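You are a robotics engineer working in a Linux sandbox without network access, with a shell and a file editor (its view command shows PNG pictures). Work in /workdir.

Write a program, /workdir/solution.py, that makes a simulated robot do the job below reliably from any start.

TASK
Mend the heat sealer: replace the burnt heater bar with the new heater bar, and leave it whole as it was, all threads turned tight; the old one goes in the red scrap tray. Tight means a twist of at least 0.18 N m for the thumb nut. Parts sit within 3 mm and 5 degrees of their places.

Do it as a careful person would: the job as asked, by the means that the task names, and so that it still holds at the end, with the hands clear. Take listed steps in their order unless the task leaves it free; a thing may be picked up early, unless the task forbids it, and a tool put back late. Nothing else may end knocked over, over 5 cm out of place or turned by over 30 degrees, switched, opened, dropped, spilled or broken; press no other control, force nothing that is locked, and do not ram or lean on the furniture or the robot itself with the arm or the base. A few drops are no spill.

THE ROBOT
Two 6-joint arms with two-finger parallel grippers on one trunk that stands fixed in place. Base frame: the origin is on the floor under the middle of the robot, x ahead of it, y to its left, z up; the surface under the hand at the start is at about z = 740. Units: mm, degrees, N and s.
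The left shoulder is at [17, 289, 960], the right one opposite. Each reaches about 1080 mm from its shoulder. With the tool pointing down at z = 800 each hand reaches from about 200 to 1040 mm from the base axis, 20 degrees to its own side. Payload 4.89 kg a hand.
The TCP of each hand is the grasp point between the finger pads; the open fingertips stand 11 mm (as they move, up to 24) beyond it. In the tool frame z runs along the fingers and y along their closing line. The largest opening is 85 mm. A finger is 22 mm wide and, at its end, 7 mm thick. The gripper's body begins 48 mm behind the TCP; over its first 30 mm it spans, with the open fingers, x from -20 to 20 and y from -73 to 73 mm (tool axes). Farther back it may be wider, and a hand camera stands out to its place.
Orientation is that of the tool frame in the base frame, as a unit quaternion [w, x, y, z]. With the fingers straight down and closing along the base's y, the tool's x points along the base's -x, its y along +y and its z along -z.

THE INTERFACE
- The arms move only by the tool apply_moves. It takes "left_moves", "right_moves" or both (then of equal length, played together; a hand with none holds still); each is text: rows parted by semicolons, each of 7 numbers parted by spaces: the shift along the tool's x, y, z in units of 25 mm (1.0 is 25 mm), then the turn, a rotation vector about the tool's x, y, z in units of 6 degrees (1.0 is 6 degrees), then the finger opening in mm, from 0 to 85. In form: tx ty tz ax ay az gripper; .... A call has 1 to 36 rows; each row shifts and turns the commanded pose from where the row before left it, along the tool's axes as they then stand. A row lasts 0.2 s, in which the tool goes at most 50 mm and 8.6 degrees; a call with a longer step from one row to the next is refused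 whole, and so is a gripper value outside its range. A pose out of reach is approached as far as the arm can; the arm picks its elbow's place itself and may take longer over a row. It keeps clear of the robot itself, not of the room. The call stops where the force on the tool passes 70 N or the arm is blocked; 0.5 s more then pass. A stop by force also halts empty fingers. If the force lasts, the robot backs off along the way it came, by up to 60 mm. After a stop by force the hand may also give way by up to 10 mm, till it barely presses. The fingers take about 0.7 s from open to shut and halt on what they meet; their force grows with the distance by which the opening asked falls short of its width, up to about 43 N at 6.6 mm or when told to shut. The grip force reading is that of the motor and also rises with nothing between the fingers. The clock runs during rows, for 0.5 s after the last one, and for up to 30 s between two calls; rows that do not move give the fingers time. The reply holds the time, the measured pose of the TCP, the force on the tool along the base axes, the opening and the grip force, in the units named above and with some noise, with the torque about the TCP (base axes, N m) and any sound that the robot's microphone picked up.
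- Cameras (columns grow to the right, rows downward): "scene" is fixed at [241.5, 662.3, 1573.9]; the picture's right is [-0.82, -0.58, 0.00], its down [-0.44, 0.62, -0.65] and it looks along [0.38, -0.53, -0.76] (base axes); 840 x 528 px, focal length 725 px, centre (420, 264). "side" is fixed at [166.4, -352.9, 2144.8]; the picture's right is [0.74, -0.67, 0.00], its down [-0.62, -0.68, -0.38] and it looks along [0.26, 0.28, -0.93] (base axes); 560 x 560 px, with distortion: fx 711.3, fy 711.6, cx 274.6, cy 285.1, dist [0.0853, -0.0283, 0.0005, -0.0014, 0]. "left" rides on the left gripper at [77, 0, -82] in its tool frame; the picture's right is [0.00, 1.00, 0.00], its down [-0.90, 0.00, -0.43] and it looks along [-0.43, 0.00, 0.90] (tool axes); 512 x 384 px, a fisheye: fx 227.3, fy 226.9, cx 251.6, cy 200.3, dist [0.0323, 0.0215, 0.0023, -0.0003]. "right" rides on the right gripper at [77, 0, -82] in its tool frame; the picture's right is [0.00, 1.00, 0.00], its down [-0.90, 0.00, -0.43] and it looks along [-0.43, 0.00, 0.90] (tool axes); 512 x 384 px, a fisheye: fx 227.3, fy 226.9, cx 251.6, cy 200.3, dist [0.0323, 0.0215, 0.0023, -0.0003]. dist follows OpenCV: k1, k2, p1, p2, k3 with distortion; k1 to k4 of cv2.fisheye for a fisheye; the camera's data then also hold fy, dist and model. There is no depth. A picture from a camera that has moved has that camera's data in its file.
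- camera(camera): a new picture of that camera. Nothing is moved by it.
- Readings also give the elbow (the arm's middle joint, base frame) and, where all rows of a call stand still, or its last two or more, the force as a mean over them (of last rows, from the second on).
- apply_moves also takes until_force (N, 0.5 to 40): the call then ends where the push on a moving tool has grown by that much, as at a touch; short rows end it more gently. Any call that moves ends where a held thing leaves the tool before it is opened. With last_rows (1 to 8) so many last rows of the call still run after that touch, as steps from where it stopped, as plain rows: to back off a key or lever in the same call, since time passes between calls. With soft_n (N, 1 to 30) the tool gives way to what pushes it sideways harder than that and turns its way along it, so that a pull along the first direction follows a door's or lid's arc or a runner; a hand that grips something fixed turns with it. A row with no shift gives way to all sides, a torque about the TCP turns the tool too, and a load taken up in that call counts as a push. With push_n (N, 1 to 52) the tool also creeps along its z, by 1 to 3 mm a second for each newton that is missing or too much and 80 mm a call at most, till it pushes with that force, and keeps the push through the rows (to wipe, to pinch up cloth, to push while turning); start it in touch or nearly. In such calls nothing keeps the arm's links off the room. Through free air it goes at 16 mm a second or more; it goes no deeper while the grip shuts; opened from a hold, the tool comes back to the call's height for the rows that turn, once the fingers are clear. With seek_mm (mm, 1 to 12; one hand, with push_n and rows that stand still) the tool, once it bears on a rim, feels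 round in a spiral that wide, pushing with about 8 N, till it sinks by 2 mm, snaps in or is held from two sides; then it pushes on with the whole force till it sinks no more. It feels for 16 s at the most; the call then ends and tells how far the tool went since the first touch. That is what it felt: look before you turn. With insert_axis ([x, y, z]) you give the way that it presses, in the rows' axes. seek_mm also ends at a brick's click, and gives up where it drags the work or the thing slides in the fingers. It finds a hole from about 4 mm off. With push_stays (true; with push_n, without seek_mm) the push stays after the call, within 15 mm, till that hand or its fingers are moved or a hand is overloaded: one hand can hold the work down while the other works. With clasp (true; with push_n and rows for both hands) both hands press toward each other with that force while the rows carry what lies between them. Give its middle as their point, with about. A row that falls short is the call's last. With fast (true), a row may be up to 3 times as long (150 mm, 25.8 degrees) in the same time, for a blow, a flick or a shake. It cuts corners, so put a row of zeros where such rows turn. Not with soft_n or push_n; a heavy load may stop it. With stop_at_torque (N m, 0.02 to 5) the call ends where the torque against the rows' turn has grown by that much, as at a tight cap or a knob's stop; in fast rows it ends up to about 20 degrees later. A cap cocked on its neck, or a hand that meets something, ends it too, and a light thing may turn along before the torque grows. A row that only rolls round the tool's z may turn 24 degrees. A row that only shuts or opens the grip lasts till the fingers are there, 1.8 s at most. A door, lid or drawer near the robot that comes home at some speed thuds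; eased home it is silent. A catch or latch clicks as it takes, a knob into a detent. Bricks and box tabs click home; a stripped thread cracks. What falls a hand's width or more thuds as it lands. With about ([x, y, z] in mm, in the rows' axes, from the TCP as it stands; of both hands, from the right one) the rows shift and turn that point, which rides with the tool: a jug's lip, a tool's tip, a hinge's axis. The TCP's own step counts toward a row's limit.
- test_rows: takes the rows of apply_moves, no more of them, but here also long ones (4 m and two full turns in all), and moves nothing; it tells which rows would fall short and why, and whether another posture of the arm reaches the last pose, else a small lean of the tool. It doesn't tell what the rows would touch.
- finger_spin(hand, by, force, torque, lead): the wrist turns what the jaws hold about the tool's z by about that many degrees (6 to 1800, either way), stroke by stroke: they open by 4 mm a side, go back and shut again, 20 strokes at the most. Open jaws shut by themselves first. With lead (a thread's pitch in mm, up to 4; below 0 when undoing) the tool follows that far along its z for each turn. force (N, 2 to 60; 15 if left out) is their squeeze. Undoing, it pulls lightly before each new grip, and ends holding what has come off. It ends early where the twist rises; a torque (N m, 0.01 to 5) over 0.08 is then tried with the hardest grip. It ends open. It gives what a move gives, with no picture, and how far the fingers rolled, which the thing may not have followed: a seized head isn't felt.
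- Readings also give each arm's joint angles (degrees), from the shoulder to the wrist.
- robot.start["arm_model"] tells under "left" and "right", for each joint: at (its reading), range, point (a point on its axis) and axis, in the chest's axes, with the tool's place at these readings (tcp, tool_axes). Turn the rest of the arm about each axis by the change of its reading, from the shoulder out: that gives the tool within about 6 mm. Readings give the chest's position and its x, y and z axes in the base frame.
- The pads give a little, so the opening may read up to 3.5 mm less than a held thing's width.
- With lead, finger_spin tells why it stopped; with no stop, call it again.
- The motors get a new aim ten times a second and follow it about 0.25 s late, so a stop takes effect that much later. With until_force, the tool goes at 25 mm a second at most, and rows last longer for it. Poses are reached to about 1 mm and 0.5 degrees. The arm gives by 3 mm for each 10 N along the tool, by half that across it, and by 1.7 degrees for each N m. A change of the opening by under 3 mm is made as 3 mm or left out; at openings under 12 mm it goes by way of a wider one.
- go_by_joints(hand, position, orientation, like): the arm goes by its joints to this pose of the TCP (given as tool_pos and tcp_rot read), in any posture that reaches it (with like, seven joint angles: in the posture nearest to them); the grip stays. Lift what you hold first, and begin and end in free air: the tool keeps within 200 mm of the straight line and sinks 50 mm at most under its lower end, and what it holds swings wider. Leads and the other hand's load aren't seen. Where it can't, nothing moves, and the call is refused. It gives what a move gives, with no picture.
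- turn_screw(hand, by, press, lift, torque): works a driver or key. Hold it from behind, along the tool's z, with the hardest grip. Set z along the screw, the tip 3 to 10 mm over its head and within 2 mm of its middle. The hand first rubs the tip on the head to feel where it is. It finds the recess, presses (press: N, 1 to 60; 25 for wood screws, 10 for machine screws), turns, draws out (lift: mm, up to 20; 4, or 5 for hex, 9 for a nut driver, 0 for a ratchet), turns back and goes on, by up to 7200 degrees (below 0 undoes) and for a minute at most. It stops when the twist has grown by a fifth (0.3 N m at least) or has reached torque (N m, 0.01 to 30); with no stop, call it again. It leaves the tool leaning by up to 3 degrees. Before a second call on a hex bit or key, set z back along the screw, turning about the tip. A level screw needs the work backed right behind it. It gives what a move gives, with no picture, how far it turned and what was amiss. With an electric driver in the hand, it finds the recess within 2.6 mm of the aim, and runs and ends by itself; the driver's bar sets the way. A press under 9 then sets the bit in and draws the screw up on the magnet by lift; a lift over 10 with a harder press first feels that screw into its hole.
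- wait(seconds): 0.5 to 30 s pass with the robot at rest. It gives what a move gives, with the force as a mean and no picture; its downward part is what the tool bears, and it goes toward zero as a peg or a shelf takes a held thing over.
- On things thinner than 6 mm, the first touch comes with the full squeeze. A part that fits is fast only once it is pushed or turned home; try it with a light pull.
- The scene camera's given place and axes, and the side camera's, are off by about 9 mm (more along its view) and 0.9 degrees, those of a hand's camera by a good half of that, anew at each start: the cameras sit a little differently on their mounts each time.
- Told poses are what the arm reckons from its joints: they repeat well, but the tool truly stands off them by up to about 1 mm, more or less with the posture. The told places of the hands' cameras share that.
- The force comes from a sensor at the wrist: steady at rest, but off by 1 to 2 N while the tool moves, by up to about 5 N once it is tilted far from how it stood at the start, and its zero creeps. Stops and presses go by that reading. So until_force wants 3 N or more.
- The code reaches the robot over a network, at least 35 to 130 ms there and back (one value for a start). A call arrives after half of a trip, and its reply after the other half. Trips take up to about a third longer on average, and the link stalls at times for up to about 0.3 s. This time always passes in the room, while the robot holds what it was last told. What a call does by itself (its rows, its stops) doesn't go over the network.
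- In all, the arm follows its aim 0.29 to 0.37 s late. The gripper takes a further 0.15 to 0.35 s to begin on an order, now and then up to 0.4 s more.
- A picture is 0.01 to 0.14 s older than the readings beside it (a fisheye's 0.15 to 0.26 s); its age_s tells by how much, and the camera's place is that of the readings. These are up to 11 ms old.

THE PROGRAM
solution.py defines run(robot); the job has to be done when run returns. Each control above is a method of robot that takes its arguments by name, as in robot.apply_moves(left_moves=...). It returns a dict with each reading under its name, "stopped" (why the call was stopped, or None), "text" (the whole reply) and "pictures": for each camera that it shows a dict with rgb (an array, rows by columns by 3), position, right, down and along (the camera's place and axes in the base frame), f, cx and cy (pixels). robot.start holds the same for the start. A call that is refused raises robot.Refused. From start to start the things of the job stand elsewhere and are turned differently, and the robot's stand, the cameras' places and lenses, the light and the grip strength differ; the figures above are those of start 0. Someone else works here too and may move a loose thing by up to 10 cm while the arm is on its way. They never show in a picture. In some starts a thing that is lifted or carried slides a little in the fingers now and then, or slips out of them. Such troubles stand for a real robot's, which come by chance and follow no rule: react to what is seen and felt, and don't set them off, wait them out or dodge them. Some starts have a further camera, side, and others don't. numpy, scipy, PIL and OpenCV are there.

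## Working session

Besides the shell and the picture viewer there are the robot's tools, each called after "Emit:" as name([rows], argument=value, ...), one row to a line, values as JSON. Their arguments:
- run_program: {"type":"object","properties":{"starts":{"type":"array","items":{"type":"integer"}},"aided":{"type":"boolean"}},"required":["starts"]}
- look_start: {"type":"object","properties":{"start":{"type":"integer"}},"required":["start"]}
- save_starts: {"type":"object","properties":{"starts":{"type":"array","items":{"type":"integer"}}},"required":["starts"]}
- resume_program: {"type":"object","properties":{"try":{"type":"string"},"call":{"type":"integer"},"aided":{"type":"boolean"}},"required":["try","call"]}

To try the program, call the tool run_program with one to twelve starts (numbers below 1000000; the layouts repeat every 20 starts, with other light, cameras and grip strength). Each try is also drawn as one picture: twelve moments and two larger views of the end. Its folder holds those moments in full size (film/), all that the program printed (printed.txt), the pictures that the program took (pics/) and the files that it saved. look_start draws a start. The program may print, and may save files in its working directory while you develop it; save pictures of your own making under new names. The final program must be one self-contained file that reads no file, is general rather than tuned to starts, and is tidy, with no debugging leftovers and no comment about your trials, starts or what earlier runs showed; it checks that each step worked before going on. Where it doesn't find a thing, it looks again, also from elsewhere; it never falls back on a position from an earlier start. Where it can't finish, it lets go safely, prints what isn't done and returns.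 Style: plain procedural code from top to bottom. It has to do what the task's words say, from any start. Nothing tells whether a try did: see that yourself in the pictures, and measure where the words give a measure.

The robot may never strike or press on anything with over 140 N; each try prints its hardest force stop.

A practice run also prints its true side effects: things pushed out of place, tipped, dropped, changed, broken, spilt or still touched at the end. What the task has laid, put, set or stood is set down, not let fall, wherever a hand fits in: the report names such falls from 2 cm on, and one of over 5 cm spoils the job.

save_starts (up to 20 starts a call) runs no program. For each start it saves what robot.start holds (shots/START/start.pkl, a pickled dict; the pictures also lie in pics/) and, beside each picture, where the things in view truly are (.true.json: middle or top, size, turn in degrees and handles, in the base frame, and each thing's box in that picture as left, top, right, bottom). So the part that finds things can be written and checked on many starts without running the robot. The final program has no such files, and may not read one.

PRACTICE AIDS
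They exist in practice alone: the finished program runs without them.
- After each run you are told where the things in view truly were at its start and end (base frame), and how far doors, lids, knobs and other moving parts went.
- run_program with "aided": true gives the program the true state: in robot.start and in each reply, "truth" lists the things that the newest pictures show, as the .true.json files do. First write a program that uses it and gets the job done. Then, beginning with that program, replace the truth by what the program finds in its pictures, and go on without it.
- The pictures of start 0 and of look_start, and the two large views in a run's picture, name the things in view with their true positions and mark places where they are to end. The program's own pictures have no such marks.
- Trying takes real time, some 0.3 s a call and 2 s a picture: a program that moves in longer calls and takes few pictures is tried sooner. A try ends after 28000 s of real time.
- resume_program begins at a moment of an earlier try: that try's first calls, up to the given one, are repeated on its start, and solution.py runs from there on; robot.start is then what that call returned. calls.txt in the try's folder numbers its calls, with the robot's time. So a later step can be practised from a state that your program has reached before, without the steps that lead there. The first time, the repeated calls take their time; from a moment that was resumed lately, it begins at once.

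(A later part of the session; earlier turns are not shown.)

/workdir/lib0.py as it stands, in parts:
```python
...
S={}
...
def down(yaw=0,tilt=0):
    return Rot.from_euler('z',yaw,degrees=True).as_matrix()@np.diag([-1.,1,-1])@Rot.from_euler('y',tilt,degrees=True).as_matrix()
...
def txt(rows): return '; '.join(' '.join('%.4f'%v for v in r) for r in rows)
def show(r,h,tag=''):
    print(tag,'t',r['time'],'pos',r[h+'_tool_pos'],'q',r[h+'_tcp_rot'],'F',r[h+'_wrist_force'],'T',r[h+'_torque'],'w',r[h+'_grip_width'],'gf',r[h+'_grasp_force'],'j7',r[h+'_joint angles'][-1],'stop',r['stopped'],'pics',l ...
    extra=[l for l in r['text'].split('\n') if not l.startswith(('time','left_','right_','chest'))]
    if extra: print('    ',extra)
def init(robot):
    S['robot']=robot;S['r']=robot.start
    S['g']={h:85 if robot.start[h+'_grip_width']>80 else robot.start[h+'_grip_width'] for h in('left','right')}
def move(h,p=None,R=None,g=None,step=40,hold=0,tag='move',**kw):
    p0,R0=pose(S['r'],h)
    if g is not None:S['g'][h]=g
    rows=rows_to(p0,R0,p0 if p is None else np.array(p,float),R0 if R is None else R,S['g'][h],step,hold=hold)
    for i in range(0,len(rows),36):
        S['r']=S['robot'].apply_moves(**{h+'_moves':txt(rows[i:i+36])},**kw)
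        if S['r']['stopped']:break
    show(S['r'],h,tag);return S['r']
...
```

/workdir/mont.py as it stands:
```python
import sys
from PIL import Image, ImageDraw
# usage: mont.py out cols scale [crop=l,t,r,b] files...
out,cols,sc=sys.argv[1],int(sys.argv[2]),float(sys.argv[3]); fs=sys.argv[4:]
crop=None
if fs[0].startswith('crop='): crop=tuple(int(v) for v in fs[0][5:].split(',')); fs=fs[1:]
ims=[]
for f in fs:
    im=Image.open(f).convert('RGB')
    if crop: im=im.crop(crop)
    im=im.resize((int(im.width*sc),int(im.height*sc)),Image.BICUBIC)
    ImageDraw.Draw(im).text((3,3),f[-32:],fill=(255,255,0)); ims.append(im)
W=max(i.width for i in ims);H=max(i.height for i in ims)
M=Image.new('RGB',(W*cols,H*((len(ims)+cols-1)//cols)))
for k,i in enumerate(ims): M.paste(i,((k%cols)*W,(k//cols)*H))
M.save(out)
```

View /workdir/tmp/m.png

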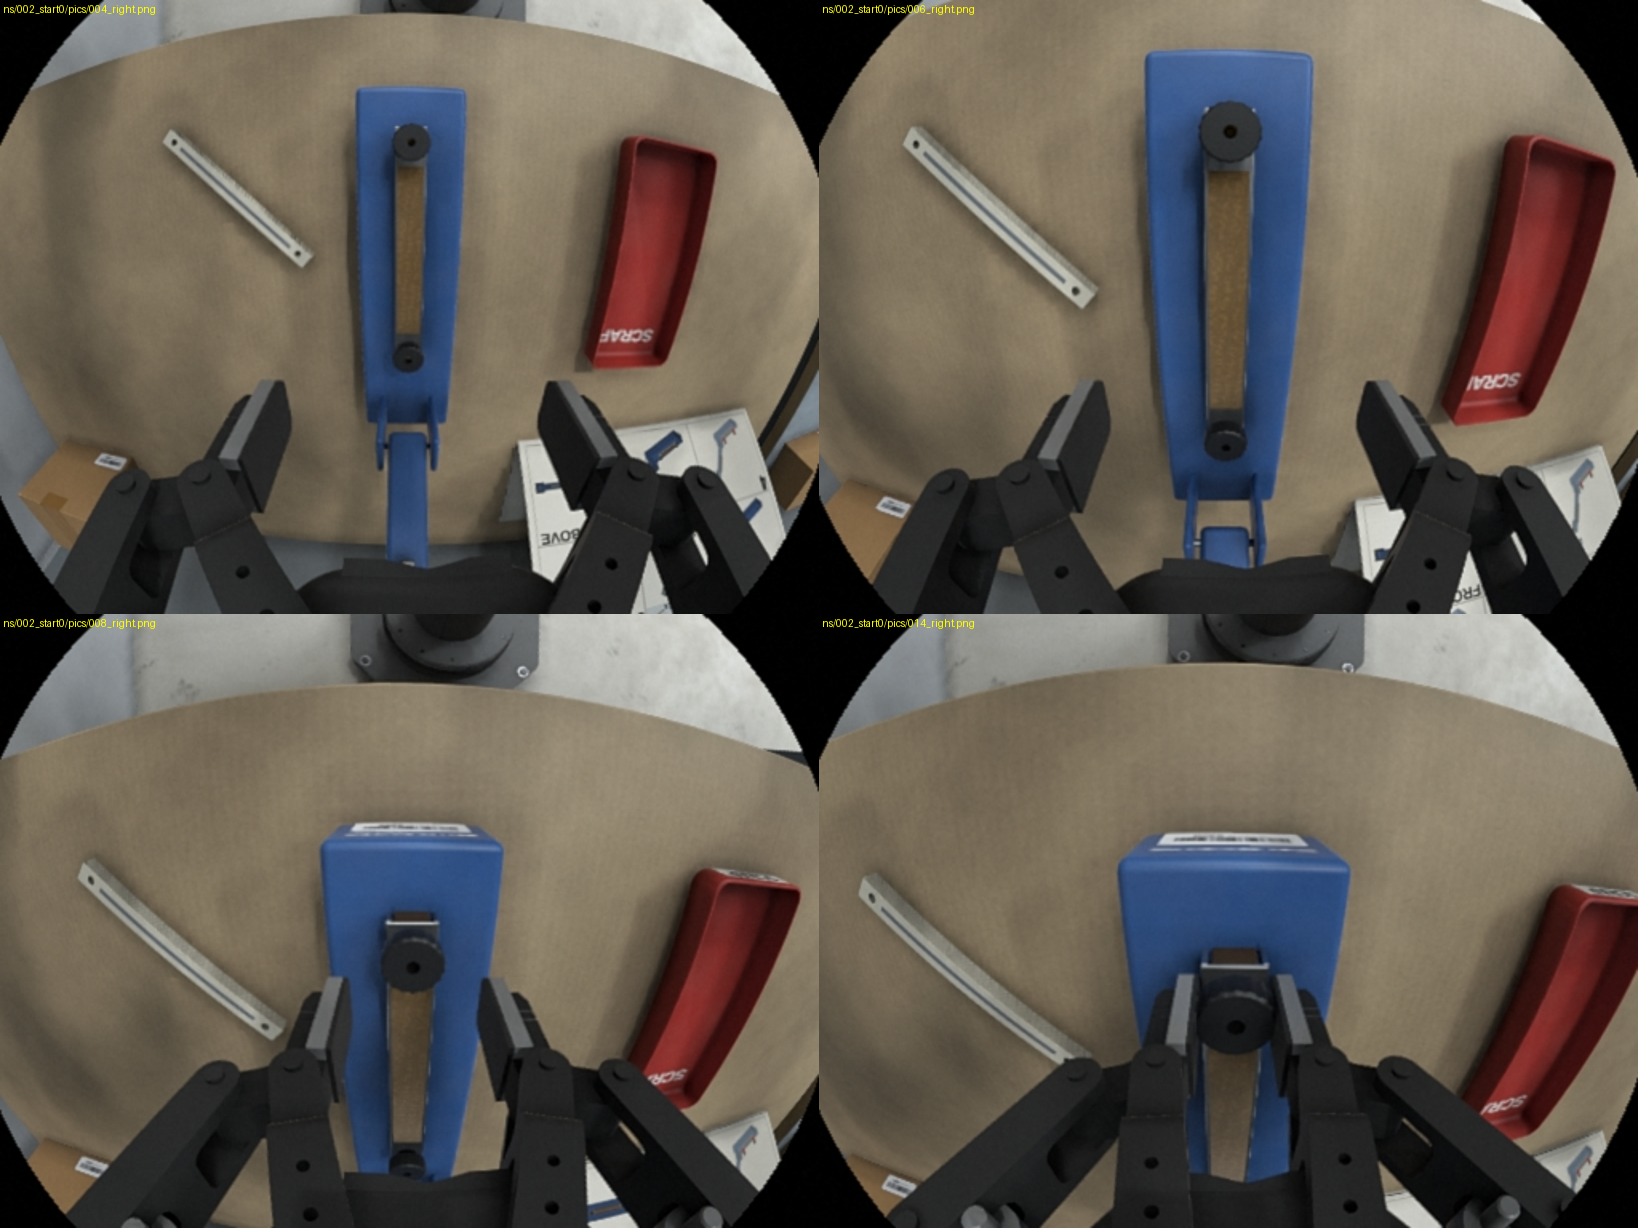

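```bash
cd /workdir; sed -i 's/    if extra: print/    extra=[l for l in extra if "joints allow" not in l]\n    if extra: print/' lib0.py; cat > main0.py <<'EOF'
def raw(h,rows,tag,**kw):
    S['r']=S['robot'].apply_moves(**{h+'_moves':txt(rows)},**kw);show(S['r'],h,tag)
def run(robot):
    init(robot)
    h='right'
    move(h,[560,-400,850],down(0))
    for i in range(3): raw(h,[[0]*6+[85]]*2,'zero')
    for i in range(6): raw(h,[[0.02,0,0,0,0,0,85]],'x-0.5')
    for i in range(6): raw(h,[[-0.02,0,0,0,0,0,85]],'x+0.5')
    for i in range(6): raw(h,[[0,0.02,0,0,0,0,85]],'y+0.5')
    for i in range(6): raw(h,[[0,-0.02,0,0,0,0,85]],'y-0.5')
    for i in range(3):
        raw(h,[[0,0,1,0,0,0,85]]+[[0]*6+[85]]*2,'down25')
        raw(h,[[0,0,-1,0,0,0,85]]+[[0]*6+[85]]*2,'up25')
    for g in (85,60,45,34,25,16,0):
        move(h,[560,-400,772],down(0),g=g,hold=3)
        raw(h,[[0,0,0.04,0,0,0,g]]*30,'touch %d'%g,until_force=4)
        S['r']=robot.wait(seconds=0.5);show(S['r'],h,'wait')
        move(h,[560,-400,775],down(0),g=g)
EOF
cat lib0.py main0.py > solution.py
```

```text
(no output)
```

Emit:
run_program(starts=[0], aided=true)

```text
start 0: the program ran to its end; ended at 87 s after 62 calls; force stops 0; side effects: none; picture: runs/003_start0/film.png
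truly, at the start (base frame, mm): new heater bar middle [484.0, -267.0, 746.0], turned 135.0 degrees; jaw cover middle [530.0, -100.0, 803.0], turned -90.0 degrees; thumb nut middle [445.0, -100.0, 818.0], turned -90.0 degrees; thumb nut middle [615.0, -100.0, 818.0], turned -90.0 degrees; red scrap tray top [540.0, 160.0, 744.0], turned -90.0 degrees; heat sealer arm middle [776.0, -100.0, 986.0], turned to 120.0 degrees (shut 0.0, open 120.0); red scrap tray middle [540.0, 160.0, 755.0], turned -90.0 degrees; returned heat sealer middle [558.0, -100.0, 801.0], turned -90.0 degrees; leaflet middle [881.0, 263.0, 873.0], turned -87.0 degrees
truly, at the end (base frame, mm): new heater bar middle [484.0, -267.0, 746.0], turned 135.0 degrees; jaw cover middle [530.0, -100.0, 803.0], turned -90.0 degrees; thumb nut middle [445.0, -100.0, 818.0], turned -90.0 degrees; thumb nut middle [615.0, -100.0, 818.0], turned -90.0 degrees; red scrap tray top [540.0, 160.0, 744.0], turned -90.0 degrees; returned heat sealer middle [558.0, -100.0, 801.0], turned -90.0 degrees; heat sealer arm middle [776.0, -100.0, 986.0], turned to 120.0 degrees (shut 0.0, open 120.0); red scrap tray middle [540.0, 160.0, 755.0], turned -90.0 degrees; leaflet middle [881.0, 263.0, 873.0], turned -87.0 degrees
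truly, parts that move: heat sealer arm turns from 0 (shut) to 120 (open) degrees: 120 at the start, 120 to 120 on the way, 120 at the end
ow 11 (right hand): the force on the tool changed by as much as was asked; the commanded pose now lies on the row's line, as far along as the tool got pics []
     ["stopped in row 11 (right hand): the force on the tool changed by as much as was asked; the commanded pose now lies on the row's line, as far along as the tool got"]
wait t 73.2 pos [559.9, -400.2, 763.5] q [0.002, 0.001, 1.0, 0.0] F [-0.1, -0.1, -0.2] T [0.02, -0.01, 0.02] w 25.2 gf 0.1 j7 -13.2 stop None pics []
move t 74.2 pos [559.5, -399.8, 775.0] q [-0.002, 0.001, 1.0, -0.003] F [0.2, -0.1, 0.0] T [0.01, 0.0, -0.01] w 25.2 gf 0.0 j7 -13.0 stop None pics []
move t 75.8 pos [559.8, -400.4, 771.8] q [-0.001, 0.001, 1.0, 0.003] F [0.1, 0.1, -0.6] T [-0.03, 0.01, 0.01] w 16.3 gf 0.0 j7 -13.4 stop None pics []
touch 16 t 78.5 pos [559.5, -399.7, 763.9] q [-0.001, 0.001, 1.0, 0.003] F [-0.3, -0.1, -0.1] T [0.0, -0.06, 0.03] w 16.3 gf 0.0 j7 -13.3 stop stopped in row 10 (right hand): the force on the tool changed by as much as was asked; the commanded pose now lies on the row's line, as far along as the tool got pics []
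     ["stopped in row 10 (right hand): the force on the tool changed by as much as was asked; the commanded pose now lies on the row's line, as far along as the tool got"]
wait t 79.5 pos [559.5, -399.8, 763.9] q [-0.001, 0.001, 1.0, 0.003] F [-0.3, 0.1, -0.4] T [-0.04, -0.04, 0.02] w 16.3 gf 0.1 j7 -13.3 stop None pics []
move t 80.5 pos [560.3, -399.7, 774.9] q [0.002, -0.004, 1.0, 0.0] F [0.4, 0.2, -0.8] T [-0.05, 0.07, -0.01] w 16.3 gf 0.0 j7 -13.7 stop None pics []
move t 82.1 pos [560.3, -400.1, 771.9] q [0.002, 0.001, 1.0, 0.0] F [0.3, 0.7, 0.3] T [-0.11, 0.04, 0.01] w 0.0 gf 31.7 j7 -13.2 stop None pics []
touch 0 t 84.9 pos [560.3, -400.2, 763.6] q [0.002, 0.001, 1.0, 0.0] F [0.5, 0.1, 0.4] T [-0.02, 0.04, 0.02] w 0.0 gf 31.8 j7 -13.2 stop stopped in row 11 (right hand): the force on the tool changed by as much as was asked; the commanded pose now lies on the row's line, as far along as the tool got pics []
     ["stopped in row 11 (right hand): the force on the tool changed by as much as was asked; the commanded pose now lies on the row's line, as far along as the tool got"]
wait t 86.0 pos [560.3, -400.2, 763.7] q [0.002, 0.001, 1.0, 0.0] F [0.3, -0.1, 0.3] T [-0.01, 0.03, 0.02] w 0.0 gf 31.6 j7 -13.2 stop None pics []
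move t 87.0 pos [560.1, -400.2, 775.1] q [-0.002, 0.001, 1.0, -0.003] F [0.3, 0.2, -0.1] T [-0.05, 0.04, -0.02] w 0.0 gf 31.6 j7 -13.0 stop None pics []
```

```bash
cd /workdir; cat $(ls -d runs/* | tail -1)/printed.txt | sed 's/ pics \[\]//; s/ stop None//' | cut -c1-200
```

```text
move t 1.8 pos [560.3, -399.9, 850.3] q [-0.002, 0.0, 1.0, 0.0] F [0.3, -0.1, 0.3] T [0.01, 0.04, 0.02] w 85.1 gf 0.0 j7 -13.2
zero t 2.9 pos [560.2, -399.8, 850.4] q [-0.001, 0.0, 1.0, 0.0] F [0.2, -0.2, 0.3] T [0.03, 0.01, 0.02] w 85.1 gf 0.0 j7 -13.2
zero t 4.1 pos [560.2, -399.9, 850.3] q [-0.001, 0.0, 1.0, 0.0] F [0.3, -0.1, 0.5] T [0.01, 0.04, 0.02] w 85.1 gf 0.1 j7 -13.2
zero t 5.3 pos [560.2, -399.9, 850.3] q [-0.001, 0.0, 1.0, 0.0] F [0.3, 0.0, 0.4] T [0.0, 0.02, 0.02] w 85.1 gf 0.1 j7 -13.2
x-0.5 t 6.3 pos [560.2, -399.8, 850.3] q [-0.001, 0.0, 1.0, 0.0] F [0.2, -0.2, 0.5] T [0.03, 0.02, 0.03] w 85.1 gf 0.1 j7 -13.2
x-0.5 t 7.2 pos [559.2, -400.5, 850.5] q [-0.001, 0.0, 1.0, 0.0] F [0.3, 0.3, 0.1] T [-0.06, 0.03, 0.02] w 85.1 gf 0.0 j7 -13.3
x-0.5 t 8.2 pos [559.2, -400.5, 850.6] q [-0.001, 0.0, 1.0, 0.0] F [0.3, 0.3, 0.1] T [-0.06, 0.03, 0.02] w 85.1 gf 0.1 j7 -13.3
x-0.5 t 9.2 pos [558.6, -399.7, 850.5] q [-0.001, 0.0, 1.0, 0.0] F [0.3, 0.6, 0.0] T [-0.09, 0.03, 0.01] w 85.1 gf 0.1 j7 -13.2
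x-0.5 t 10.2 pos [558.2, -400.0, 850.5] q [-0.001, 0.0, 1.0, 0.0] F [0.3, 0.7, 0.2] T [-0.12, 0.03, 0.0] w 85.1 gf 0.1 j7 -13.3
x-0.5 t 11.1 pos [558.2, -399.9, 850.5] q [-0.001, 0.0, 1.0, 0.0] F [0.3, 0.6, 0.2] T [-0.11, 0.02, 0.0] w 85.1 gf 0.0 j7 -13.3
x+0.5 t 12.1 pos [558.2, -399.9, 850.5] q [-0.001, 0.0, 1.0, 0.0] F [0.4, 0.6, -0.1] T [-0.1, 0.05, 0.0] w 85.1 gf 0.0 j7 -13.3
x+0.5 t 13.1 pos [558.2, -399.9, 850.5] q [-0.001, 0.0, 1.0, 0.0] F [0.2, 0.7, 0.1] T [-0.11, 0.02, 0.0] w 85.1 gf 0.1 j7 -13.3
x+0.5 t 14.1 pos [558.9, -399.5, 850.5] q [-0.001, 0.0, 1.0, 0.0] F [0.3, 0.5, -0.1] T [-0.1, 0.05, 0.0] w 85.1 gf 0.1 j7 -13.2
x+0.5 t 15.0 pos [559.4, -400.3, 850.7] q [-0.001, 0.0, 1.0, 0.0] F [0.5, 0.5, -0.1] T [-0.09, 0.08, -0.01] w 85.1 gf 0.1 j7 -13.3
x+0.5 t 16.0 pos [559.4, -400.3, 850.6] q [-0.001, 0.0, 1.0, 0.0] F [0.4, 0.3, -0.2] T [-0.06, 0.06, 0.0] w 85.1 gf 0.2 j7 -13.3
x+0.5 t 17.0 pos [560.2, -399.6, 850.3] q [-0.001, 0.0, 1.0, 0.0] F [0.7, 0.2, -0.3] T [-0.06, 0.09, -0.01] w 85.1 gf 0.2 j7 -13.2
y+0.5 t 18.0 pos [560.2, -399.6, 850.3] q [-0.001, 0.0, 1.0, 0.0] F [0.6, 0.2, -0.3] T [-0.04, 0.08, -0.01] w 85.1 gf 0.0 j7 -13.2
y+0.5 t 18.9 pos [560.2, -399.6, 850.4] q [-0.001, 0.0, 1.0, 0.0] F [0.6, 0.2, -0.3] T [-0.05, 0.07, -0.01] w 85.1 gf 0.1 j7 -13.2
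y+0.5 t 19.9 pos [560.5, -398.3, 850.4] q [-0.001, 0.0, 1.0, 0.0] F [0.9, 0.1, -0.1] T [-0.04, 0.12, 0.0] w 85.1 gf 0.1 j7 -13.0
y+0.5 t 20.9 pos [560.5, -398.3, 850.5] q [-0.001, 0.0, 1.0, 0.0] F [0.9, 0.0, -0.2] T [-0.02, 0.11, 0.01] w 85.1 gf 0.0 j7 -13.0
y+0.5 t 21.9 pos [559.9, -397.5, 850.4] q [-0.001, 0.0, 1.0, 0.0] F [0.6, 0.5, -0.4] T [-0.07, 0.08, 0.0] w 85.1 gf 0.0 j7 -12.9
y+0.5 t 22.8 pos [560.6, -396.8, 850.6] q [-0.001, 0.0, 1.0, 0.0] F [0.5, 0.3, -0.5] T [-0.06, 0.07, 0.0] w 85.1 gf 0.0 j7 -12.8
y-0.5 t 23.8 pos [560.6, -396.9, 850.6] q [-0.001, 0.0, 1.0, 0.0] F [0.4, 0.3, -0.6] T [-0.06, 0.05, 0.0] w 85.1 gf 0.1 j7 -12.8
y-0.5 t 24.8 pos [560.4, -398.3, 850.6] q [-0.001, 0.0, 1.0, 0.0] F [0.0, -0.1, -0.1] T [0.0, 0.01, 0.0] w 85.1 gf 0.0 j7 -13.0
y-0.5 t 25.8 pos [560.4, -398.3, 850.5] q [-0.001, 0.0, 1.0, 0.0] F [0.0, 0.0, -0.3] T [-0.02, 0.01, 0.01] w 85.1 gf 0.0 j7 -13.0
y-0.5 t 26.7 pos [560.4, -398.3, 850.6] q [-0.001, 0.0, 1.0, 0.0] F [-0.1, -0.1, -0.1] T [0.0, -0.01, 0.0] w 85.1 gf 0.1 j7 -13.0
y-0.5 t 27.7 pos [560.2, -399.6, 850.6] q [-0.001, 0.0, 1.0, 0.0] F [0.1, 0.1, 0.0] T [-0.02, 0.02, 0.01] w 85.1 gf 0.0 j7 -13.2
y-0.5 t 28.7 pos [560.2, -399.6, 850.6] q [-0.001, 0.0, 1.0, 0.0] F [0.2, 0.2, 0.1] T [-0.05, 0.03, 0.0] w 85.1 gf 0.1 j7 -13.2
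down25 t 30.1 pos [560.2, -399.6, 824.9] q [-0.001, 0.0, 1.0, 0.0] F [0.0, -0.6, 0.6] T [0.07, -0.01, 0.01] w 85.1 gf 0.1 j7 -13.2
up25 t 31.4 pos [559.8, -399.8, 850.1] q [-0.001, 0.0, 1.0, 0.0] F [-0.1, 0.1, 0.0] T [-0.02, -0.02, -0.01] w 85.1 gf 0.1 j7 -13.2
down25 t 32.8 pos [560.3, -399.7, 825.0] q [-0.001, 0.0, 1.0, 0.0] F [0.1, 0.2, -0.3] T [-0.05, 0.0, 0.0] w 85.1 gf 0.2 j7 -13.2
up25 t 34.2 pos [560.2, -399.9, 850.4] q [-0.001, 0.0, 1.0, 0.0] F [0.5, 0.1, -1.1] T [-0.02, 0.06, -0.01] w 85.1 gf 0.0 j7 -13.2
down25 t 35.6 pos [560.2, -399.9, 825.3] q [-0.001, 0.0, 1.0, 0.0] F [0.0, 0.0, -0.1] T [-0.03, 0.0, 0.02] w 85.1 gf 0.2 j7 -13.2
up25 t 36.9 pos [560.3, -400.0, 850.1] q [-0.001, 0.0, 1.0, 0.0] F [0.1, 0.4, -1.0] T [-0.06, 0.02, -0.01] w 85.1 gf 0.0 j7 -13.2
move t 38.7 pos [560.8, -400.0, 772.0] q [0.001, 0.0, 1.0, 0.0] F [0.0, -0.4, -0.1] T [0.05, 0.0, 0.01] w 85.1 gf 0.1 j7 -13.2
touch 85 t 44.3 pos [560.6, -400.3, 750.5] q [0.001, 0.0, 1.0, 0.0] F [0.2, 0.2, 0.6] T [-0.04, 0.01, 0.04] w 85.1 gf 0.0 j7 -13.2 stop stopped in row 25 (right hand): the force on the tool changed by
     ["stopped in row 25 (right hand): the force on the tool changed by as much as was asked; the commanded pose now lies on the row's line, as far along as the tool got"]
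wait t 45.4 pos [560.6, -400.3, 750.5] q [0.001, 0.0, 1.0, 0.0] F [-0.1, 0.3, 0.1] T [-0.03, -0.03, 0.02] w 85.1 gf 0.0 j7 -13.2
move t 46.4 pos [559.4, -399.5, 774.8] q [0.002, 0.001, 1.0, 0.0] F [-0.2, -0.4, -0.8] T [0.04, -0.03, -0.01] w 85.1 gf 0.0 j7 -13.2
move t 48.0 pos [559.8, -400.3, 772.1] q [0.001, 0.0, 1.0, 0.0] F [0.2, 0.0, 0.2] T [-0.01, 0.03, 0.0] w 60.3 gf 0.1 j7 -13.2
touch 60 t 52.0 pos [560.3, -400.1, 758.5] q [0.001, 0.0, 1.0, 0.0] F [0.2, 0.1, 0.7] T [-0.02, 0.0, 0.03] w 60.3 gf 0.0 j7 -13.2 stop stopped in row 17 (right hand): the force on the tool changed by 
     ["stopped in row 17 (right hand): the force on the tool changed by as much as was asked; the commanded pose now lies on the row's line, as far along as the tool got"]
wait t 53.1 pos [560.3, -400.1, 758.5] q [0.001, 0.0, 1.0, 0.0] F [0.0, 0.3, 0.1] T [-0.03, 0.0, 0.02] w 60.3 gf 0.0 j7 -13.2
move t 54.1 pos [560.2, -400.4, 774.4] q [-0.004, 0.0, 1.0, 0.001] F [0.3, -0.6, -0.4] T [0.07, 0.05, -0.02] w 60.3 gf 0.1 j7 -13.2
move t 55.7 pos [559.5, -399.7, 772.2] q [0.002, 0.001, 1.0, -0.001] F [0.5, -0.2, -0.1] T [0.02, 0.07, 0.01] w 45.1 gf 0.1 j7 -13.1
touch 45 t 59.0 pos [559.8, -399.6, 761.4] q [0.002, 0.001, 1.0, 0.0] F [-0.6, -0.7, -0.1] T [0.12, -0.1, 0.01] w 45.1 gf 0.5 j7 -13.2 stop stopped in row 13 (right hand): the force on the tool change
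     ["stopped in row 13 (right hand): the force on the tool changed by as much as was asked; the commanded pose now lies on the row's line, as far along as the tool got"]
wait t 60.1 pos [559.8, -399.6, 761.4] q [0.002, 0.001, 1.0, 0.0] F [-0.7, -0.9, -0.1] T [0.13, -0.11, 0.02] w 45.1 gf 0.1 j7 -13.2
move t 61.1 pos [559.8, -400.3, 774.7] q [0.002, 0.001, 1.0, 0.0] F [-0.2, 0.4, -0.1] T [-0.07, -0.02, -0.01] w 45.1 gf 0.1 j7 -13.2
move t 62.6 pos [559.8, -400.3, 772.1] q [-0.002, -0.004, 1.0, -0.003] F [0.0, -0.5, -0.4] T [0.05, 0.0, 0.01] w 34.4 gf 0.0 j7 -13.5
touch 34 t 65.7 pos [560.1, -400.3, 762.8] q [-0.002, -0.004, 1.0, -0.003] F [0.7, 0.4, 0.5] T [-0.06, 0.1, 0.01] w 34.4 gf 0.0 j7 -13.5 stop stopped in row 12 (right hand): the force on the tool chan
     ["stopped in row 12 (right hand): the force on the tool changed by as much as was asked; the commanded pose now lies on the row's line, as far along as the tool got"]
wait t 66.8 pos [560.1, -400.3, 762.8] q [-0.002, -0.004, 1.0, -0.003] F [0.5, 0.2, 0.3] T [-0.04, 0.09, 0.01] w 34.4 gf 0.0 j7 -13.5
move t 67.7 pos [560.7, -399.5, 774.9] q [-0.001, 0.001, 1.0, 0.003] F [-0.2, 0.1, -0.5] T [-0.03, -0.04, 0.0] w 34.4 gf 0.1 j7 -13.3
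move t 69.3 pos [559.6, -400.0, 772.0] q [0.002, 0.001, 1.0, 0.0] F [-0.4, 0.4, -0.1] T [-0.08, -0.07, 0.0] w 25.2 gf 0.1 j7 -13.2
touch 25 t 72.2 pos [559.9, -400.2, 763.5] q [0.002, 0.001, 1.0, 0.0] F [0.0, -0.1, -0.2] T [0.02, -0.01, 0.01] w 25.2 gf 0.1 j7 -13.2 stop stopped in row 11 (right hand): the force on the tool change
     ["stopped in row 11 (right hand): the force on the tool changed by as much as was asked; the commanded pose now lies on the row's line, as far along as the tool got"]
wait t 73.2 pos [559.9, -400.2, 763.5] q [0.002, 0.001, 1.0, 0.0] F [-0.1, -0.1, -0.2] T [0.02, -0.01, 0.02] w 25.2 gf 0.1 j7 -13.2
move t 74.2 pos [559.5, -399.8, 775.0] q [-0.002, 0.001, 1.0, -0.003] F [0.2, -0.1, 0.0] T [0.01, 0.0, -0.01] w 25.2 gf 0.0 j7 -13.0
move t 75.8 pos [559.8, -400.4, 771.8] q [-0.001, 0.001, 1.0, 0.003] F [0.1, 0.1, -0.6] T [-0.03, 0.01, 0.01] w 16.3 gf 0.0 j7 -13.4
touch 16 t 78.5 pos [559.5, -399.7, 763.9] q [-0.001, 0.001, 1.0, 0.003] F [-0.3, -0.1, -0.1] T [0.0, -0.06, 0.03] w 16.3 gf 0.0 j7 -13.3 stop stopped in row 10 (right hand): the force on the tool cha
     ["stopped in row 10 (right hand): the force on the tool changed by as much as was asked; the commanded pose now lies on the row's line, as far along as the tool got"]
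wait t 79.5 pos [559.5, -399.8, 763.9] q [-0.001, 0.001, 1.0, 0.003] F [-0.3, 0.1, -0.4] T [-0.04, -0.04, 0.02] w 16.3 gf 0.1 j7 -13.3
move t 80.5 pos [560.3, -399.7, 774.9] q [0.002, -0.004, 1.0, 0.0] F [0.4, 0.2, -0.8] T [-0.05, 0.07, -0.01] w 16.3 gf 0.0 j7 -13.7
move t 82.1 pos [560.3, -400.1, 771.9] q [0.002, 0.001, 1.0, 0.0] F [0.3, 0.7, 0.3] T [-0.11, 0.04, 0.01] w 0.0 gf 31.7 j7 -13.2
touch 0 t 84.9 pos [560.3, -400.2, 763.6] q [0.002, 0.001, 1.0, 0.0] F [0.5, 0.1, 0.4] T [-0.02, 0.04, 0.02] w 0.0 gf 31.8 j7 -13.2 stop stopped in row 11 (right hand): the force on the tool changed b
     ["stopped in row 11 (right hand): the force on the tool changed by as much as was asked; the commanded pose now lies on the row's line, as far along as the tool got"]
wait t 86.0 pos [560.3, -400.2, 763.7] q [0.002, 0.001, 1.0, 0.0] F [0.3, -0.1, 0.3] T [-0.01, 0.03, 0.02] w 0.0 gf 31.6 j7 -13.2
move t 87.0 pos [560.1, -400.2, 775.1] q [-0.002, 0.001, 1.0, -0.003] F [0.3, 0.2, -0.1] T [-0.05, 0.04, -0.02] w 0.0 gf 31.6 j7 -13.0
```

```bash
cd /workdir; cat > lib0.py <<'EOF'
import numpy as np, cv2, time
from scipy.spatial.transform import Rotation as Rot
S={}
def pose(r,h):
    q=r[h+'_tcp_rot']
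    return np.array(r[h+'_tool_pos'],float),Rot.from_quat([q[1],q[2],q[3],q[0]]).as_matrix()
def down(yaw=0,tilt=0):
    return Rot.from_euler('z',yaw,degrees=True).as_matrix()@np.diag([-1.,1,-1])@Rot.from_euler('y',tilt,degrees=True).as_matrix()
def yaw_of(R): return np.degrees(np.arctan2(-R[0,1],R[1,1]))
def rows_to(p0,R0,p1,R1,g,step=40,astep=8,hold=0):
    rv=Rot.from_matrix(R0.T@R1).as_rotvec()
    n=int(max(1,np.ceil(np.linalg.norm(p1-p0)/step),np.ceil(np.degrees(np.linalg.norm(rv))/astep)))
    out=[];R=R0
    for i in range(n):
        d=R.T@(p1-p0)/n/25
        out.append(list(d)+list(np.degrees(rv)/n/6)+[g])
        R=R@Rot.from_rotvec(rv/n).as_matrix()
    return out+[[0]*6+[g]]*hold
def txt(rows): return '; '.join(' '.join('%.5f'%v for v in r) for r in rows)
def show(r,h,tag=''):
    if not tag: return
    p,R=pose(r,h)
    extra=[l[:150] for l in r['text'].split('\n') if not l.startswith(('time','left','right','chest','stopped'))]
    print(tag,'t%.0f'%r['time'],r[h+'_tool_pos'],'yaw%.1f'%yaw_of(R),'F',r[h+'_wrist_force'],'T',r[h+'_torque'],'w',r[h+'_grip_width'],(r['stopped'] or '')[:70],extra or '')
def init(robot):
    S['robot']=robot;S['r']=robot.start
    if 'right_tool_pos' not in S['r']: S['r']=robot.wait(seconds=0.5)
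    S['g']={h:(S['r'][h+'_grip_width'] if S['r'][h+'_grasp_force']<5 else 0) for h in('left','right')}
    S['g']={h:min(85,g) for h,g in S['g'].items()}
    S['c']={h:pose(S['r'],h) for h in('left','right')}
def move(h,p=None,R=None,g=None,step=40,astep=8,hold=0,tag='',**kw):
    p0,R0=S['c'][h]
    if g is not None:S['g'][h]=g
    p1=p0 if p is None else np.array(p,float); R1=R0 if R is None else R
    rows=rows_to(p0,R0,p1,R1,S['g'][h],step,astep,hold=hold)
    for i in range(0,len(rows),36):
        S['r']=S['robot'].apply_moves(**{h+'_moves':txt(rows[i:i+36])},**kw)
        if S['r']['stopped']:break
    if S['r']['stopped']:
        pm,Rm=pose(S['r'],h); d=p1-p0
        rv=Rot.from_matrix(R0.T@R1).as_rotvec()
        if np.linalg.norm(rv)>0.05:
            f=Rot.from_matrix(R0.T@Rm).as_rotvec()@rv/(rv@rv)
        else: f=(pm-p0)@d/max(d@d,1e-9)
        p1=p0+f*d; R1=R0@Rot.from_rotvec(rv*f).as_matrix()
    S['c'][h]=(p1,R1)
    show(S['r'],h,tag);return S['r']
def grip(h,g,hold=0,tag=''): return move(h,g=g,hold=hold,tag=tag)
def lift(h,dz,**kw): return move(h,S['c'][h][0]+[0,0,dz],**kw)
def cam(c): return S['robot'].camera(camera=c)
def truth(r,name): return [x for x in r['truth'] if x['name']==name and 'centre' in x]
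def tr(r,*names): 
    print('   truth',[(x['name'][:9],x['centre'],x.get('yaw'),x.get('tilt')) for x in r['truth'] if 'centre' in x and any(n in x['name'] for n in names)])
EOF
cat > main0.py <<'EOF'
def run(robot):
    init(robot)
    c=np.array(truth(robot.start,'jaw cover')[0]['centre'])
    h='right'
    move('left',[300,650,1100],down(0))
    move(h,[c[0],c[1],1000],down(0))
    for k,dx in enumerate((-85,85)):
        x,y=c[0]+dx,c[1]
        move(h,[x,y,880],down(-80),g=38)
        z=837.
        move(h,[x,y,z],tag='at')
        for i in range(30):
            grip(h,15)
            if i==0:
                for j in range(8): move(h,R=down(-80+2*(j+1)),tag='  break')
            z+=0.8*160/360
            move(h,[x,y,z],down(80),astep=16,tag='turn%d'%i)
            r=lift(h,2.5,hold=2,tag='  pull')
            if r[h+'_wrist_force'][2]>-2.0: break
            lift(h,-2.5)
            grip(h,36)
            move(h,R=down(-80),astep=23)
        lift(h,30,tag='up'); tr(cam(h),'nut')
        move(h,R=down(0),astep=23); cam(h)
        move(h,[x-60,y,900]); cam(h)
        move(h,[560+60*k,-420,900]);move(h,[560+60*k,-420,775])
        lift(h,-20,step=1,until_force=4,tag='set')
        grip(h,40); lift(h,40); tr(cam(h),'nut'); lift(h,100)
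    move(h,[c[0],c[1],920],down(0),g=85); cam(h)
    move(h,[c[0],c[1],860],down(0),g=45); cam(h)
EOF
cat lib0.py main0.py > solution.py; cat > last.sh <<'EOF'
#!/bin/bash
# print the newest run's text
d=$(ls -d /workdir/runs/* | tail -1); echo $d; cat $d/printed.txt
EOF
chmod +x last.sh
```

```text
(no output)
```

Emit:
run_program(starts=[0], aided=true)

```text
start 0: the program ran to its end; ended at 358 s after 214 calls; force stops 0; side effects: none; picture: runs/004_start0/film.png
truly, at the start (base frame, mm): new heater bar middle [484.0, -267.0, 746.0], turned 135.0 degrees; jaw cover middle [530.0, -100.0, 803.0], turned -90.0 degrees; thumb nut middle [445.0, -100.0, 818.0], turned -90.0 degrees; thumb nut middle [615.0, -100.0, 818.0], turned -90.0 degrees; red scrap tray top [540.0, 160.0, 744.0], turned -90.0 degrees; heat sealer arm middle [776.0, -100.0, 986.0], turned to 120.0 degrees (shut 0.0, open 120.0); red scrap tray middle [540.0, 160.0, 755.0], turned -90.0 degrees; returned heat sealer middle [558.0, -100.0, 801.0], turned -90.0 degrees; leaflet middle [881.0, 263.0, 873.0], turned -87.0 degrees
truly, at the end (base frame, mm): new heater bar middle [484.0, -267.0, 746.0], turned 135.0 degrees; jaw cover middle [530.0, -100.0, 803.0], turned -90.0 degrees; thumb nut middle [563.0, -419.0, 748.0], turned -109.0 degrees; thumb nut middle [626.0, -418.0, 748.0], turned -94.0 degrees; red scrap tray top [540.0, 160.0, 744.0], turned -90.0 degrees; returned heat sealer middle [558.0, -100.0, 801.0], turned -90.0 degrees; heat sealer arm middle [776.0, -99.0, 986.0], turned to 120.0 degrees (shut 0.0, open 120.0); red scrap tray middle [540.0, 160.0, 755.0], turned -90.0 degrees
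truly, parts that move: heat sealer arm turns from 0 (shut) to 120 (open) degrees: 120 at the start, 120 to 120 on the way, 120 at the end
4.2] T [-0.35, 0.08, -0.01] w 25.2  
  pull t230 [614.1, -102.4, 838.0] yaw80.4 F [-2.9, -10.5, -2.5] T [-0.3, 0.02, 0.0] w 25.2  
turn4 t239 [614.2, -101.9, 837.6] yaw80.6 F [-4.6, -9.3, 1.3] T [-0.32, 0.06, -0.02] w 25.5  
  pull t241 [614.2, -101.8, 837.6] yaw80.7 F [-3.6, -10.4, -2.6] T [-0.36, 0.03, 0.02] w 25.5  
turn5 t250 [614.2, -102.0, 838.0] yaw80.5 F [-4.4, -12.8, 3.6] T [-0.21, 0.01, -0.01] w 25.5  
  pull t251 [614.2, -101.9, 838.0] yaw80.6 F [-3.0, -12.2, -3.0] T [-0.13, -0.01, -0.01] w 25.5  
turn6 t261 [614.1, -102.1, 837.7] yaw80.3 F [-4.7, -10.5, 1.2] T [-0.12, 0.1, -0.01] w 25.2  
  pull t262 [614.1, -102.1, 837.7] yaw80.5 F [-3.5, -11.7, -3.0] T [-0.16, -0.02, 0.01] w 25.2  
turn7 t272 [614.2, -101.9, 837.8] yaw80.5 F [-4.4, -10.1, 0.6] T [-0.24, -0.03, -0.01] w 25.5  
  pull t274 [614.1, -101.9, 837.8] yaw80.6 F [-1.1, -9.3, -4.5] T [-0.24, -0.08, 0.03] w 25.5  
turn8 t284 [614.2, -102.1, 837.7] yaw80.5 F [-4.2, -10.0, 0.7] T [-0.21, 0.07, -0.01] w 25.5  
  pull t285 [614.2, -102.0, 837.7] yaw80.6 F [-3.2, -11.1, -3.3] T [-0.22, 0.0, 0.0] w 25.5  
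turn9 t294 [614.3, -102.2, 838.1] yaw80.4 F [-4.7, -9.4, 3.3] T [-0.34, 0.13, 0.0] w 25.2  
  pull t296 [614.3, -102.2, 838.1] yaw80.5 F [-3.1, -10.2, -3.2] T [-0.35, 0.07, 0.02] w 25.2  
turn10 t305 [614.4, -101.7, 837.2] yaw80.3 F [-3.4, -9.6, 1.0] T [-0.13, 0.31, -0.03] w 25.5  
  pull t307 [614.4, -101.7, 837.2] yaw80.6 F [0.4, -8.8, -4.0] T [-0.25, 0.18, -0.03] w 25.5  
turn11 t316 [614.3, -102.0, 837.9] yaw80.7 F [-5.8, -10.3, 3.2] T [-0.29, -0.04, -0.02] w 25.5  
  pull t317 [614.3, -102.0, 837.9] yaw80.7 F [-1.2, -9.1, -4.2] T [-0.29, -0.05, -0.04] w 25.5  
turn12 t327 [614.4, -101.9, 837.6] yaw80.6 F [-4.6, -9.2, 0.8] T [-0.33, 0.02, -0.01] w 24.8  
  pull t328 [614.3, -101.9, 837.6] yaw80.8 F [-0.6, -8.6, -4.3] T [-0.34, 0.01, 0.03] w 24.8  
turn13 t338 [614.6, -101.4, 837.7] yaw80.6 F [-1.7, -7.7, 0.9] T [-0.22, 0.01, 0.01] w 25.5  
  pull t339 [614.2, -101.2, 838.6] yaw80.9 F [-2.3, -7.3, -1.3] T [-0.18, 0.06, -0.01] w 25.5  
up t340 [614.9, -98.1, 869.5] yaw80.7 F [0.4, 0.0, -0.4] T [-0.01, 0.04, 0.0] w 25.5  
   truth [('thumb nut', [563.0, -419.0, 748.0], -109.0, 0), ('thumb nut', [616.0, -96.0, 855.0], -14.0, 0)]
set t350 [623.6, -418.7, 763.5] yaw1.0 F [0.7, 0.1, 0.8] T [-0.05, 0.08, 0.01] w 25.5 stopped in row 11 (right hand): the force on the tool changed by as mu 
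   truth [('thumb nut', [563.0, -419.0, 748.0], -109.0, 0), ('thumb nut', [626.0, -418.0, 748.0], -94.0, 0)]
```

```bash
cd /workdir; ./last.sh | head -40 | cut -c1-160
```

```text
/workdir/runs/004_start0
at t10 [444.7, -99.6, 837.0] yaw-80.0 F [0.0, 0.1, -0.3] T [-0.04, 0.0, 0.03] w 37.7  
  break t13 [444.1, -99.9, 836.8] yaw-78.2 F [-3.2, -2.3, 0.3] T [0.01, -0.04, -0.05] w 25.5  
  break t14 [444.1, -99.8, 836.8] yaw-76.2 F [-3.3, -2.1, 1.3] T [0.01, 0.04, -0.03] w 25.5  
  break t15 [444.1, -99.7, 836.8] yaw-74.2 F [-3.8, -2.0, 1.8] T [-0.04, 0.01, -0.05] w 25.5  
  break t16 [444.0, -99.8, 836.8] yaw-72.0 F [-3.6, -1.8, 1.2] T [-0.14, 0.17, -0.05] w 25.5  
  break t17 [444.0, -99.8, 836.8] yaw-70.0 F [-4.5, -2.4, 1.8] T [-0.03, -0.06, -0.04] w 25.5  
  break t18 [443.9, -99.8, 836.8] yaw-68.1 F [-5.6, 0.6, 0.5] T [0.0, -0.14, -0.02] w 25.5  
  break t19 [443.9, -99.8, 836.8] yaw-66.1 F [-4.9, 0.7, 0.2] T [-0.03, 0.01, -0.04] w 25.5  
  break t20 [443.9, -99.8, 836.8] yaw-64.0 F [-5.0, -0.3, 1.1] T [0.04, -0.02, -0.03] w 25.2  
turn0 t22 [444.2, -101.2, 837.2] yaw79.6 F [-3.4, -6.2, 1.9] T [-0.11, 0.15, -0.01] w 25.2  
  pull t24 [444.2, -101.2, 837.2] yaw79.8 F [-2.5, -5.2, -3.9] T [-0.13, 0.09, 0.04] w 25.2  
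turn1 t34 [444.4, -101.3, 837.5] yaw79.7 F [-3.5, -6.5, 3.0] T [-0.27, 0.08, -0.02] w 25.9  
  pull t35 [444.4, -101.3, 837.5] yaw79.8 F [0.1, -3.6, -5.2] T [-0.19, 0.03, 0.01] w 25.9  
turn2 t44 [444.1, -101.3, 836.9] yaw79.8 F [-2.9, -6.1, 1.8] T [-0.22, 0.16, -0.03] w 25.5  
  pull t46 [444.1, -101.3, 836.9] yaw79.9 F [0.6, -3.7, -3.9] T [-0.12, 0.13, -0.01] w 25.5  
turn3 t55 [444.2, -101.3, 837.2] yaw80.0 F [-3.4, -6.6, 1.5] T [-0.19, 0.03, -0.02] w 25.2  
  pull t57 [444.3, -101.2, 837.2] yaw80.2 F [-2.8, -5.7, -4.0] T [0.02, -0.04, 0.03] w 25.2  
turn4 t66 [444.2, -101.2, 837.4] yaw79.8 F [-2.3, -6.7, 3.0] T [-0.05, 0.14, -0.02] w 25.9  
  pull t67 [444.2, -101.1, 837.4] yaw80.0 F [1.1, -3.4, -5.0] T [-0.08, 0.1, -0.02] w 25.9  
turn5 t77 [444.1, -101.4, 837.4] yaw80.0 F [-3.3, -5.9, 1.5] T [-0.16, -0.11, -0.02] w 25.5  
  pull t78 [444.1, -101.4, 837.4] yaw80.2 F [-2.8, -4.9, -3.8] T [-0.15, -0.15, -0.01] w 25.5  
turn6 t88 [444.2, -101.4, 837.5] yaw80.2 F [-3.4, -6.2, 3.8] T [-0.23, 0.2, -0.02] w 25.2  
  pull t89 [444.2, -101.4, 837.5] yaw80.3 F [-2.1, -5.0, -3.8] T [-0.2, 0.17, -0.01] w 25.2  
turn7 t98 [444.2, -101.5, 836.8] yaw80.0 F [-3.7, -6.1, 0.2] T [-0.14, -0.2, -0.01] w 25.5  
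  pull t100 [444.2, -101.4, 836.8] yaw80.2 F [-3.0, -5.1, -4.0] T [-0.16, -0.17, 0.01] w 25.5  
turn8 t109 [444.3, -101.3, 837.3] yaw80.0 F [-3.4, -6.3, 0.5] T [-0.11, 0.08, -0.01] w 25.5  
  pull t111 [444.3, -101.3, 837.3] yaw80.0 F [-0.6, -3.4, -4.7] T [-0.14, 0.05, 0.0] w 25.5  
turn9 t120 [444.3, -101.2, 837.7] yaw80.1 F [-4.3, -6.6, 3.6] T [-0.15, -0.08, -0.03] w 25.2  
  pull t121 [444.3, -101.2, 837.7] yaw80.2 F [-0.1, -3.2, -5.2] T [-0.15, -0.09, -0.01] w 24.8  
turn10 t131 [444.3, -101.2, 837.0] yaw80.0 F [-2.5, -6.1, 1.6] T [-0.13, 0.21, -0.02] w 25.5  
  pull t132 [444.3, -101.2, 837.0] yaw80.2 F [0.7, -3.7, -4.0] T [-0.12, 0.16, 0.0] w 25.5  
turn11 t141 [444.2, -101.0, 837.4] yaw80.1 F [-0.7, -5.2, 0.5] T [0.04, 0.06, -0.01] w 25.5  
  pull t143 [444.3, -100.9, 837.5] yaw80.2 F [0.5, -4.1, -5.1] T [0.03, 0.12, -0.01] w 25.5  
turn12 t152 [444.2, -101.4, 837.1] yaw80.6 F [-3.0, -6.2, 1.3] T [-0.17, 0.04, -0.03] w 24.8  
  pull t154 [444.2, -101.4, 837.1] yaw80.7 F [0.4, -3.2, -5.0] T [-0.12, -0.03, 0.01] w 24.8  
turn13 t163 [444.4, -100.5, 837.2] yaw80.2 F [-1.8, -4.2, 0.6] T [-0.14, 0.07, 0.0] w 25.5  
  pull t165 [444.6, -100.7, 838.8] yaw80.3 F [-1.3, -4.4, -0.8] T [-0.06, 0.07, 0.02] w 25.5  
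up t166 [445.0, -99.7, 869.9] yaw80.2 F [0.0, 0.1, -0.6] T [-0.03, -0.01, 0.0] w 25.5  
   truth [('thumb nut', [446.0, -99.0, 856.0], -14.0, 0), ('thumb nut', [615.0, -100.0, 818.0], -90.0, 0)]
```

```bash
cd /workdir; P=runs/004_start0/pics; ls $P | grep png | tr '\n' ' '; F=($(ls $P/*_right.png | tail -n +2)); python3 mont.py tmp/m.png 3 2.4 crop=126,20,386,320 ${F[1]} ${F[2]} ${F[7]} ${F[6]} ${F[8]} ${F[9]}; tail -22 runs/004_start0/calls.txt | tr '\n' ';'
```

```text
000_left.png 000_right.png 000_scene.png 000_side.png 121_right.png 124_right.png 126_right.png 133_right.png 239_right.png 241_right.png 243_right.png 249_right.png 252_right.png 254_right.png 193 331.0 s apply_moves;194 333.1 s apply_moves;195 334.7 s apply_moves;196 337.7 s apply_moves;197 339.1 s apply_moves;198 340.0 s apply_moves;199 340.1 s camera;200 341.7 s apply_moves;201 341.8 s camera;202 343.0 s apply_moves;203 343.1 s camera;204 345.7 s apply_moves;205 347.2 s apply_moves;206 350.0 s apply_moves;207 351.3 s apply_moves;208 352.3 s apply_moves;209 352.4 s camera;210 353.8 s apply_moves;211 356.4 s apply_moves;212 356.5 s camera;213 357.7 s apply_moves;214 357.8 s camera;
```

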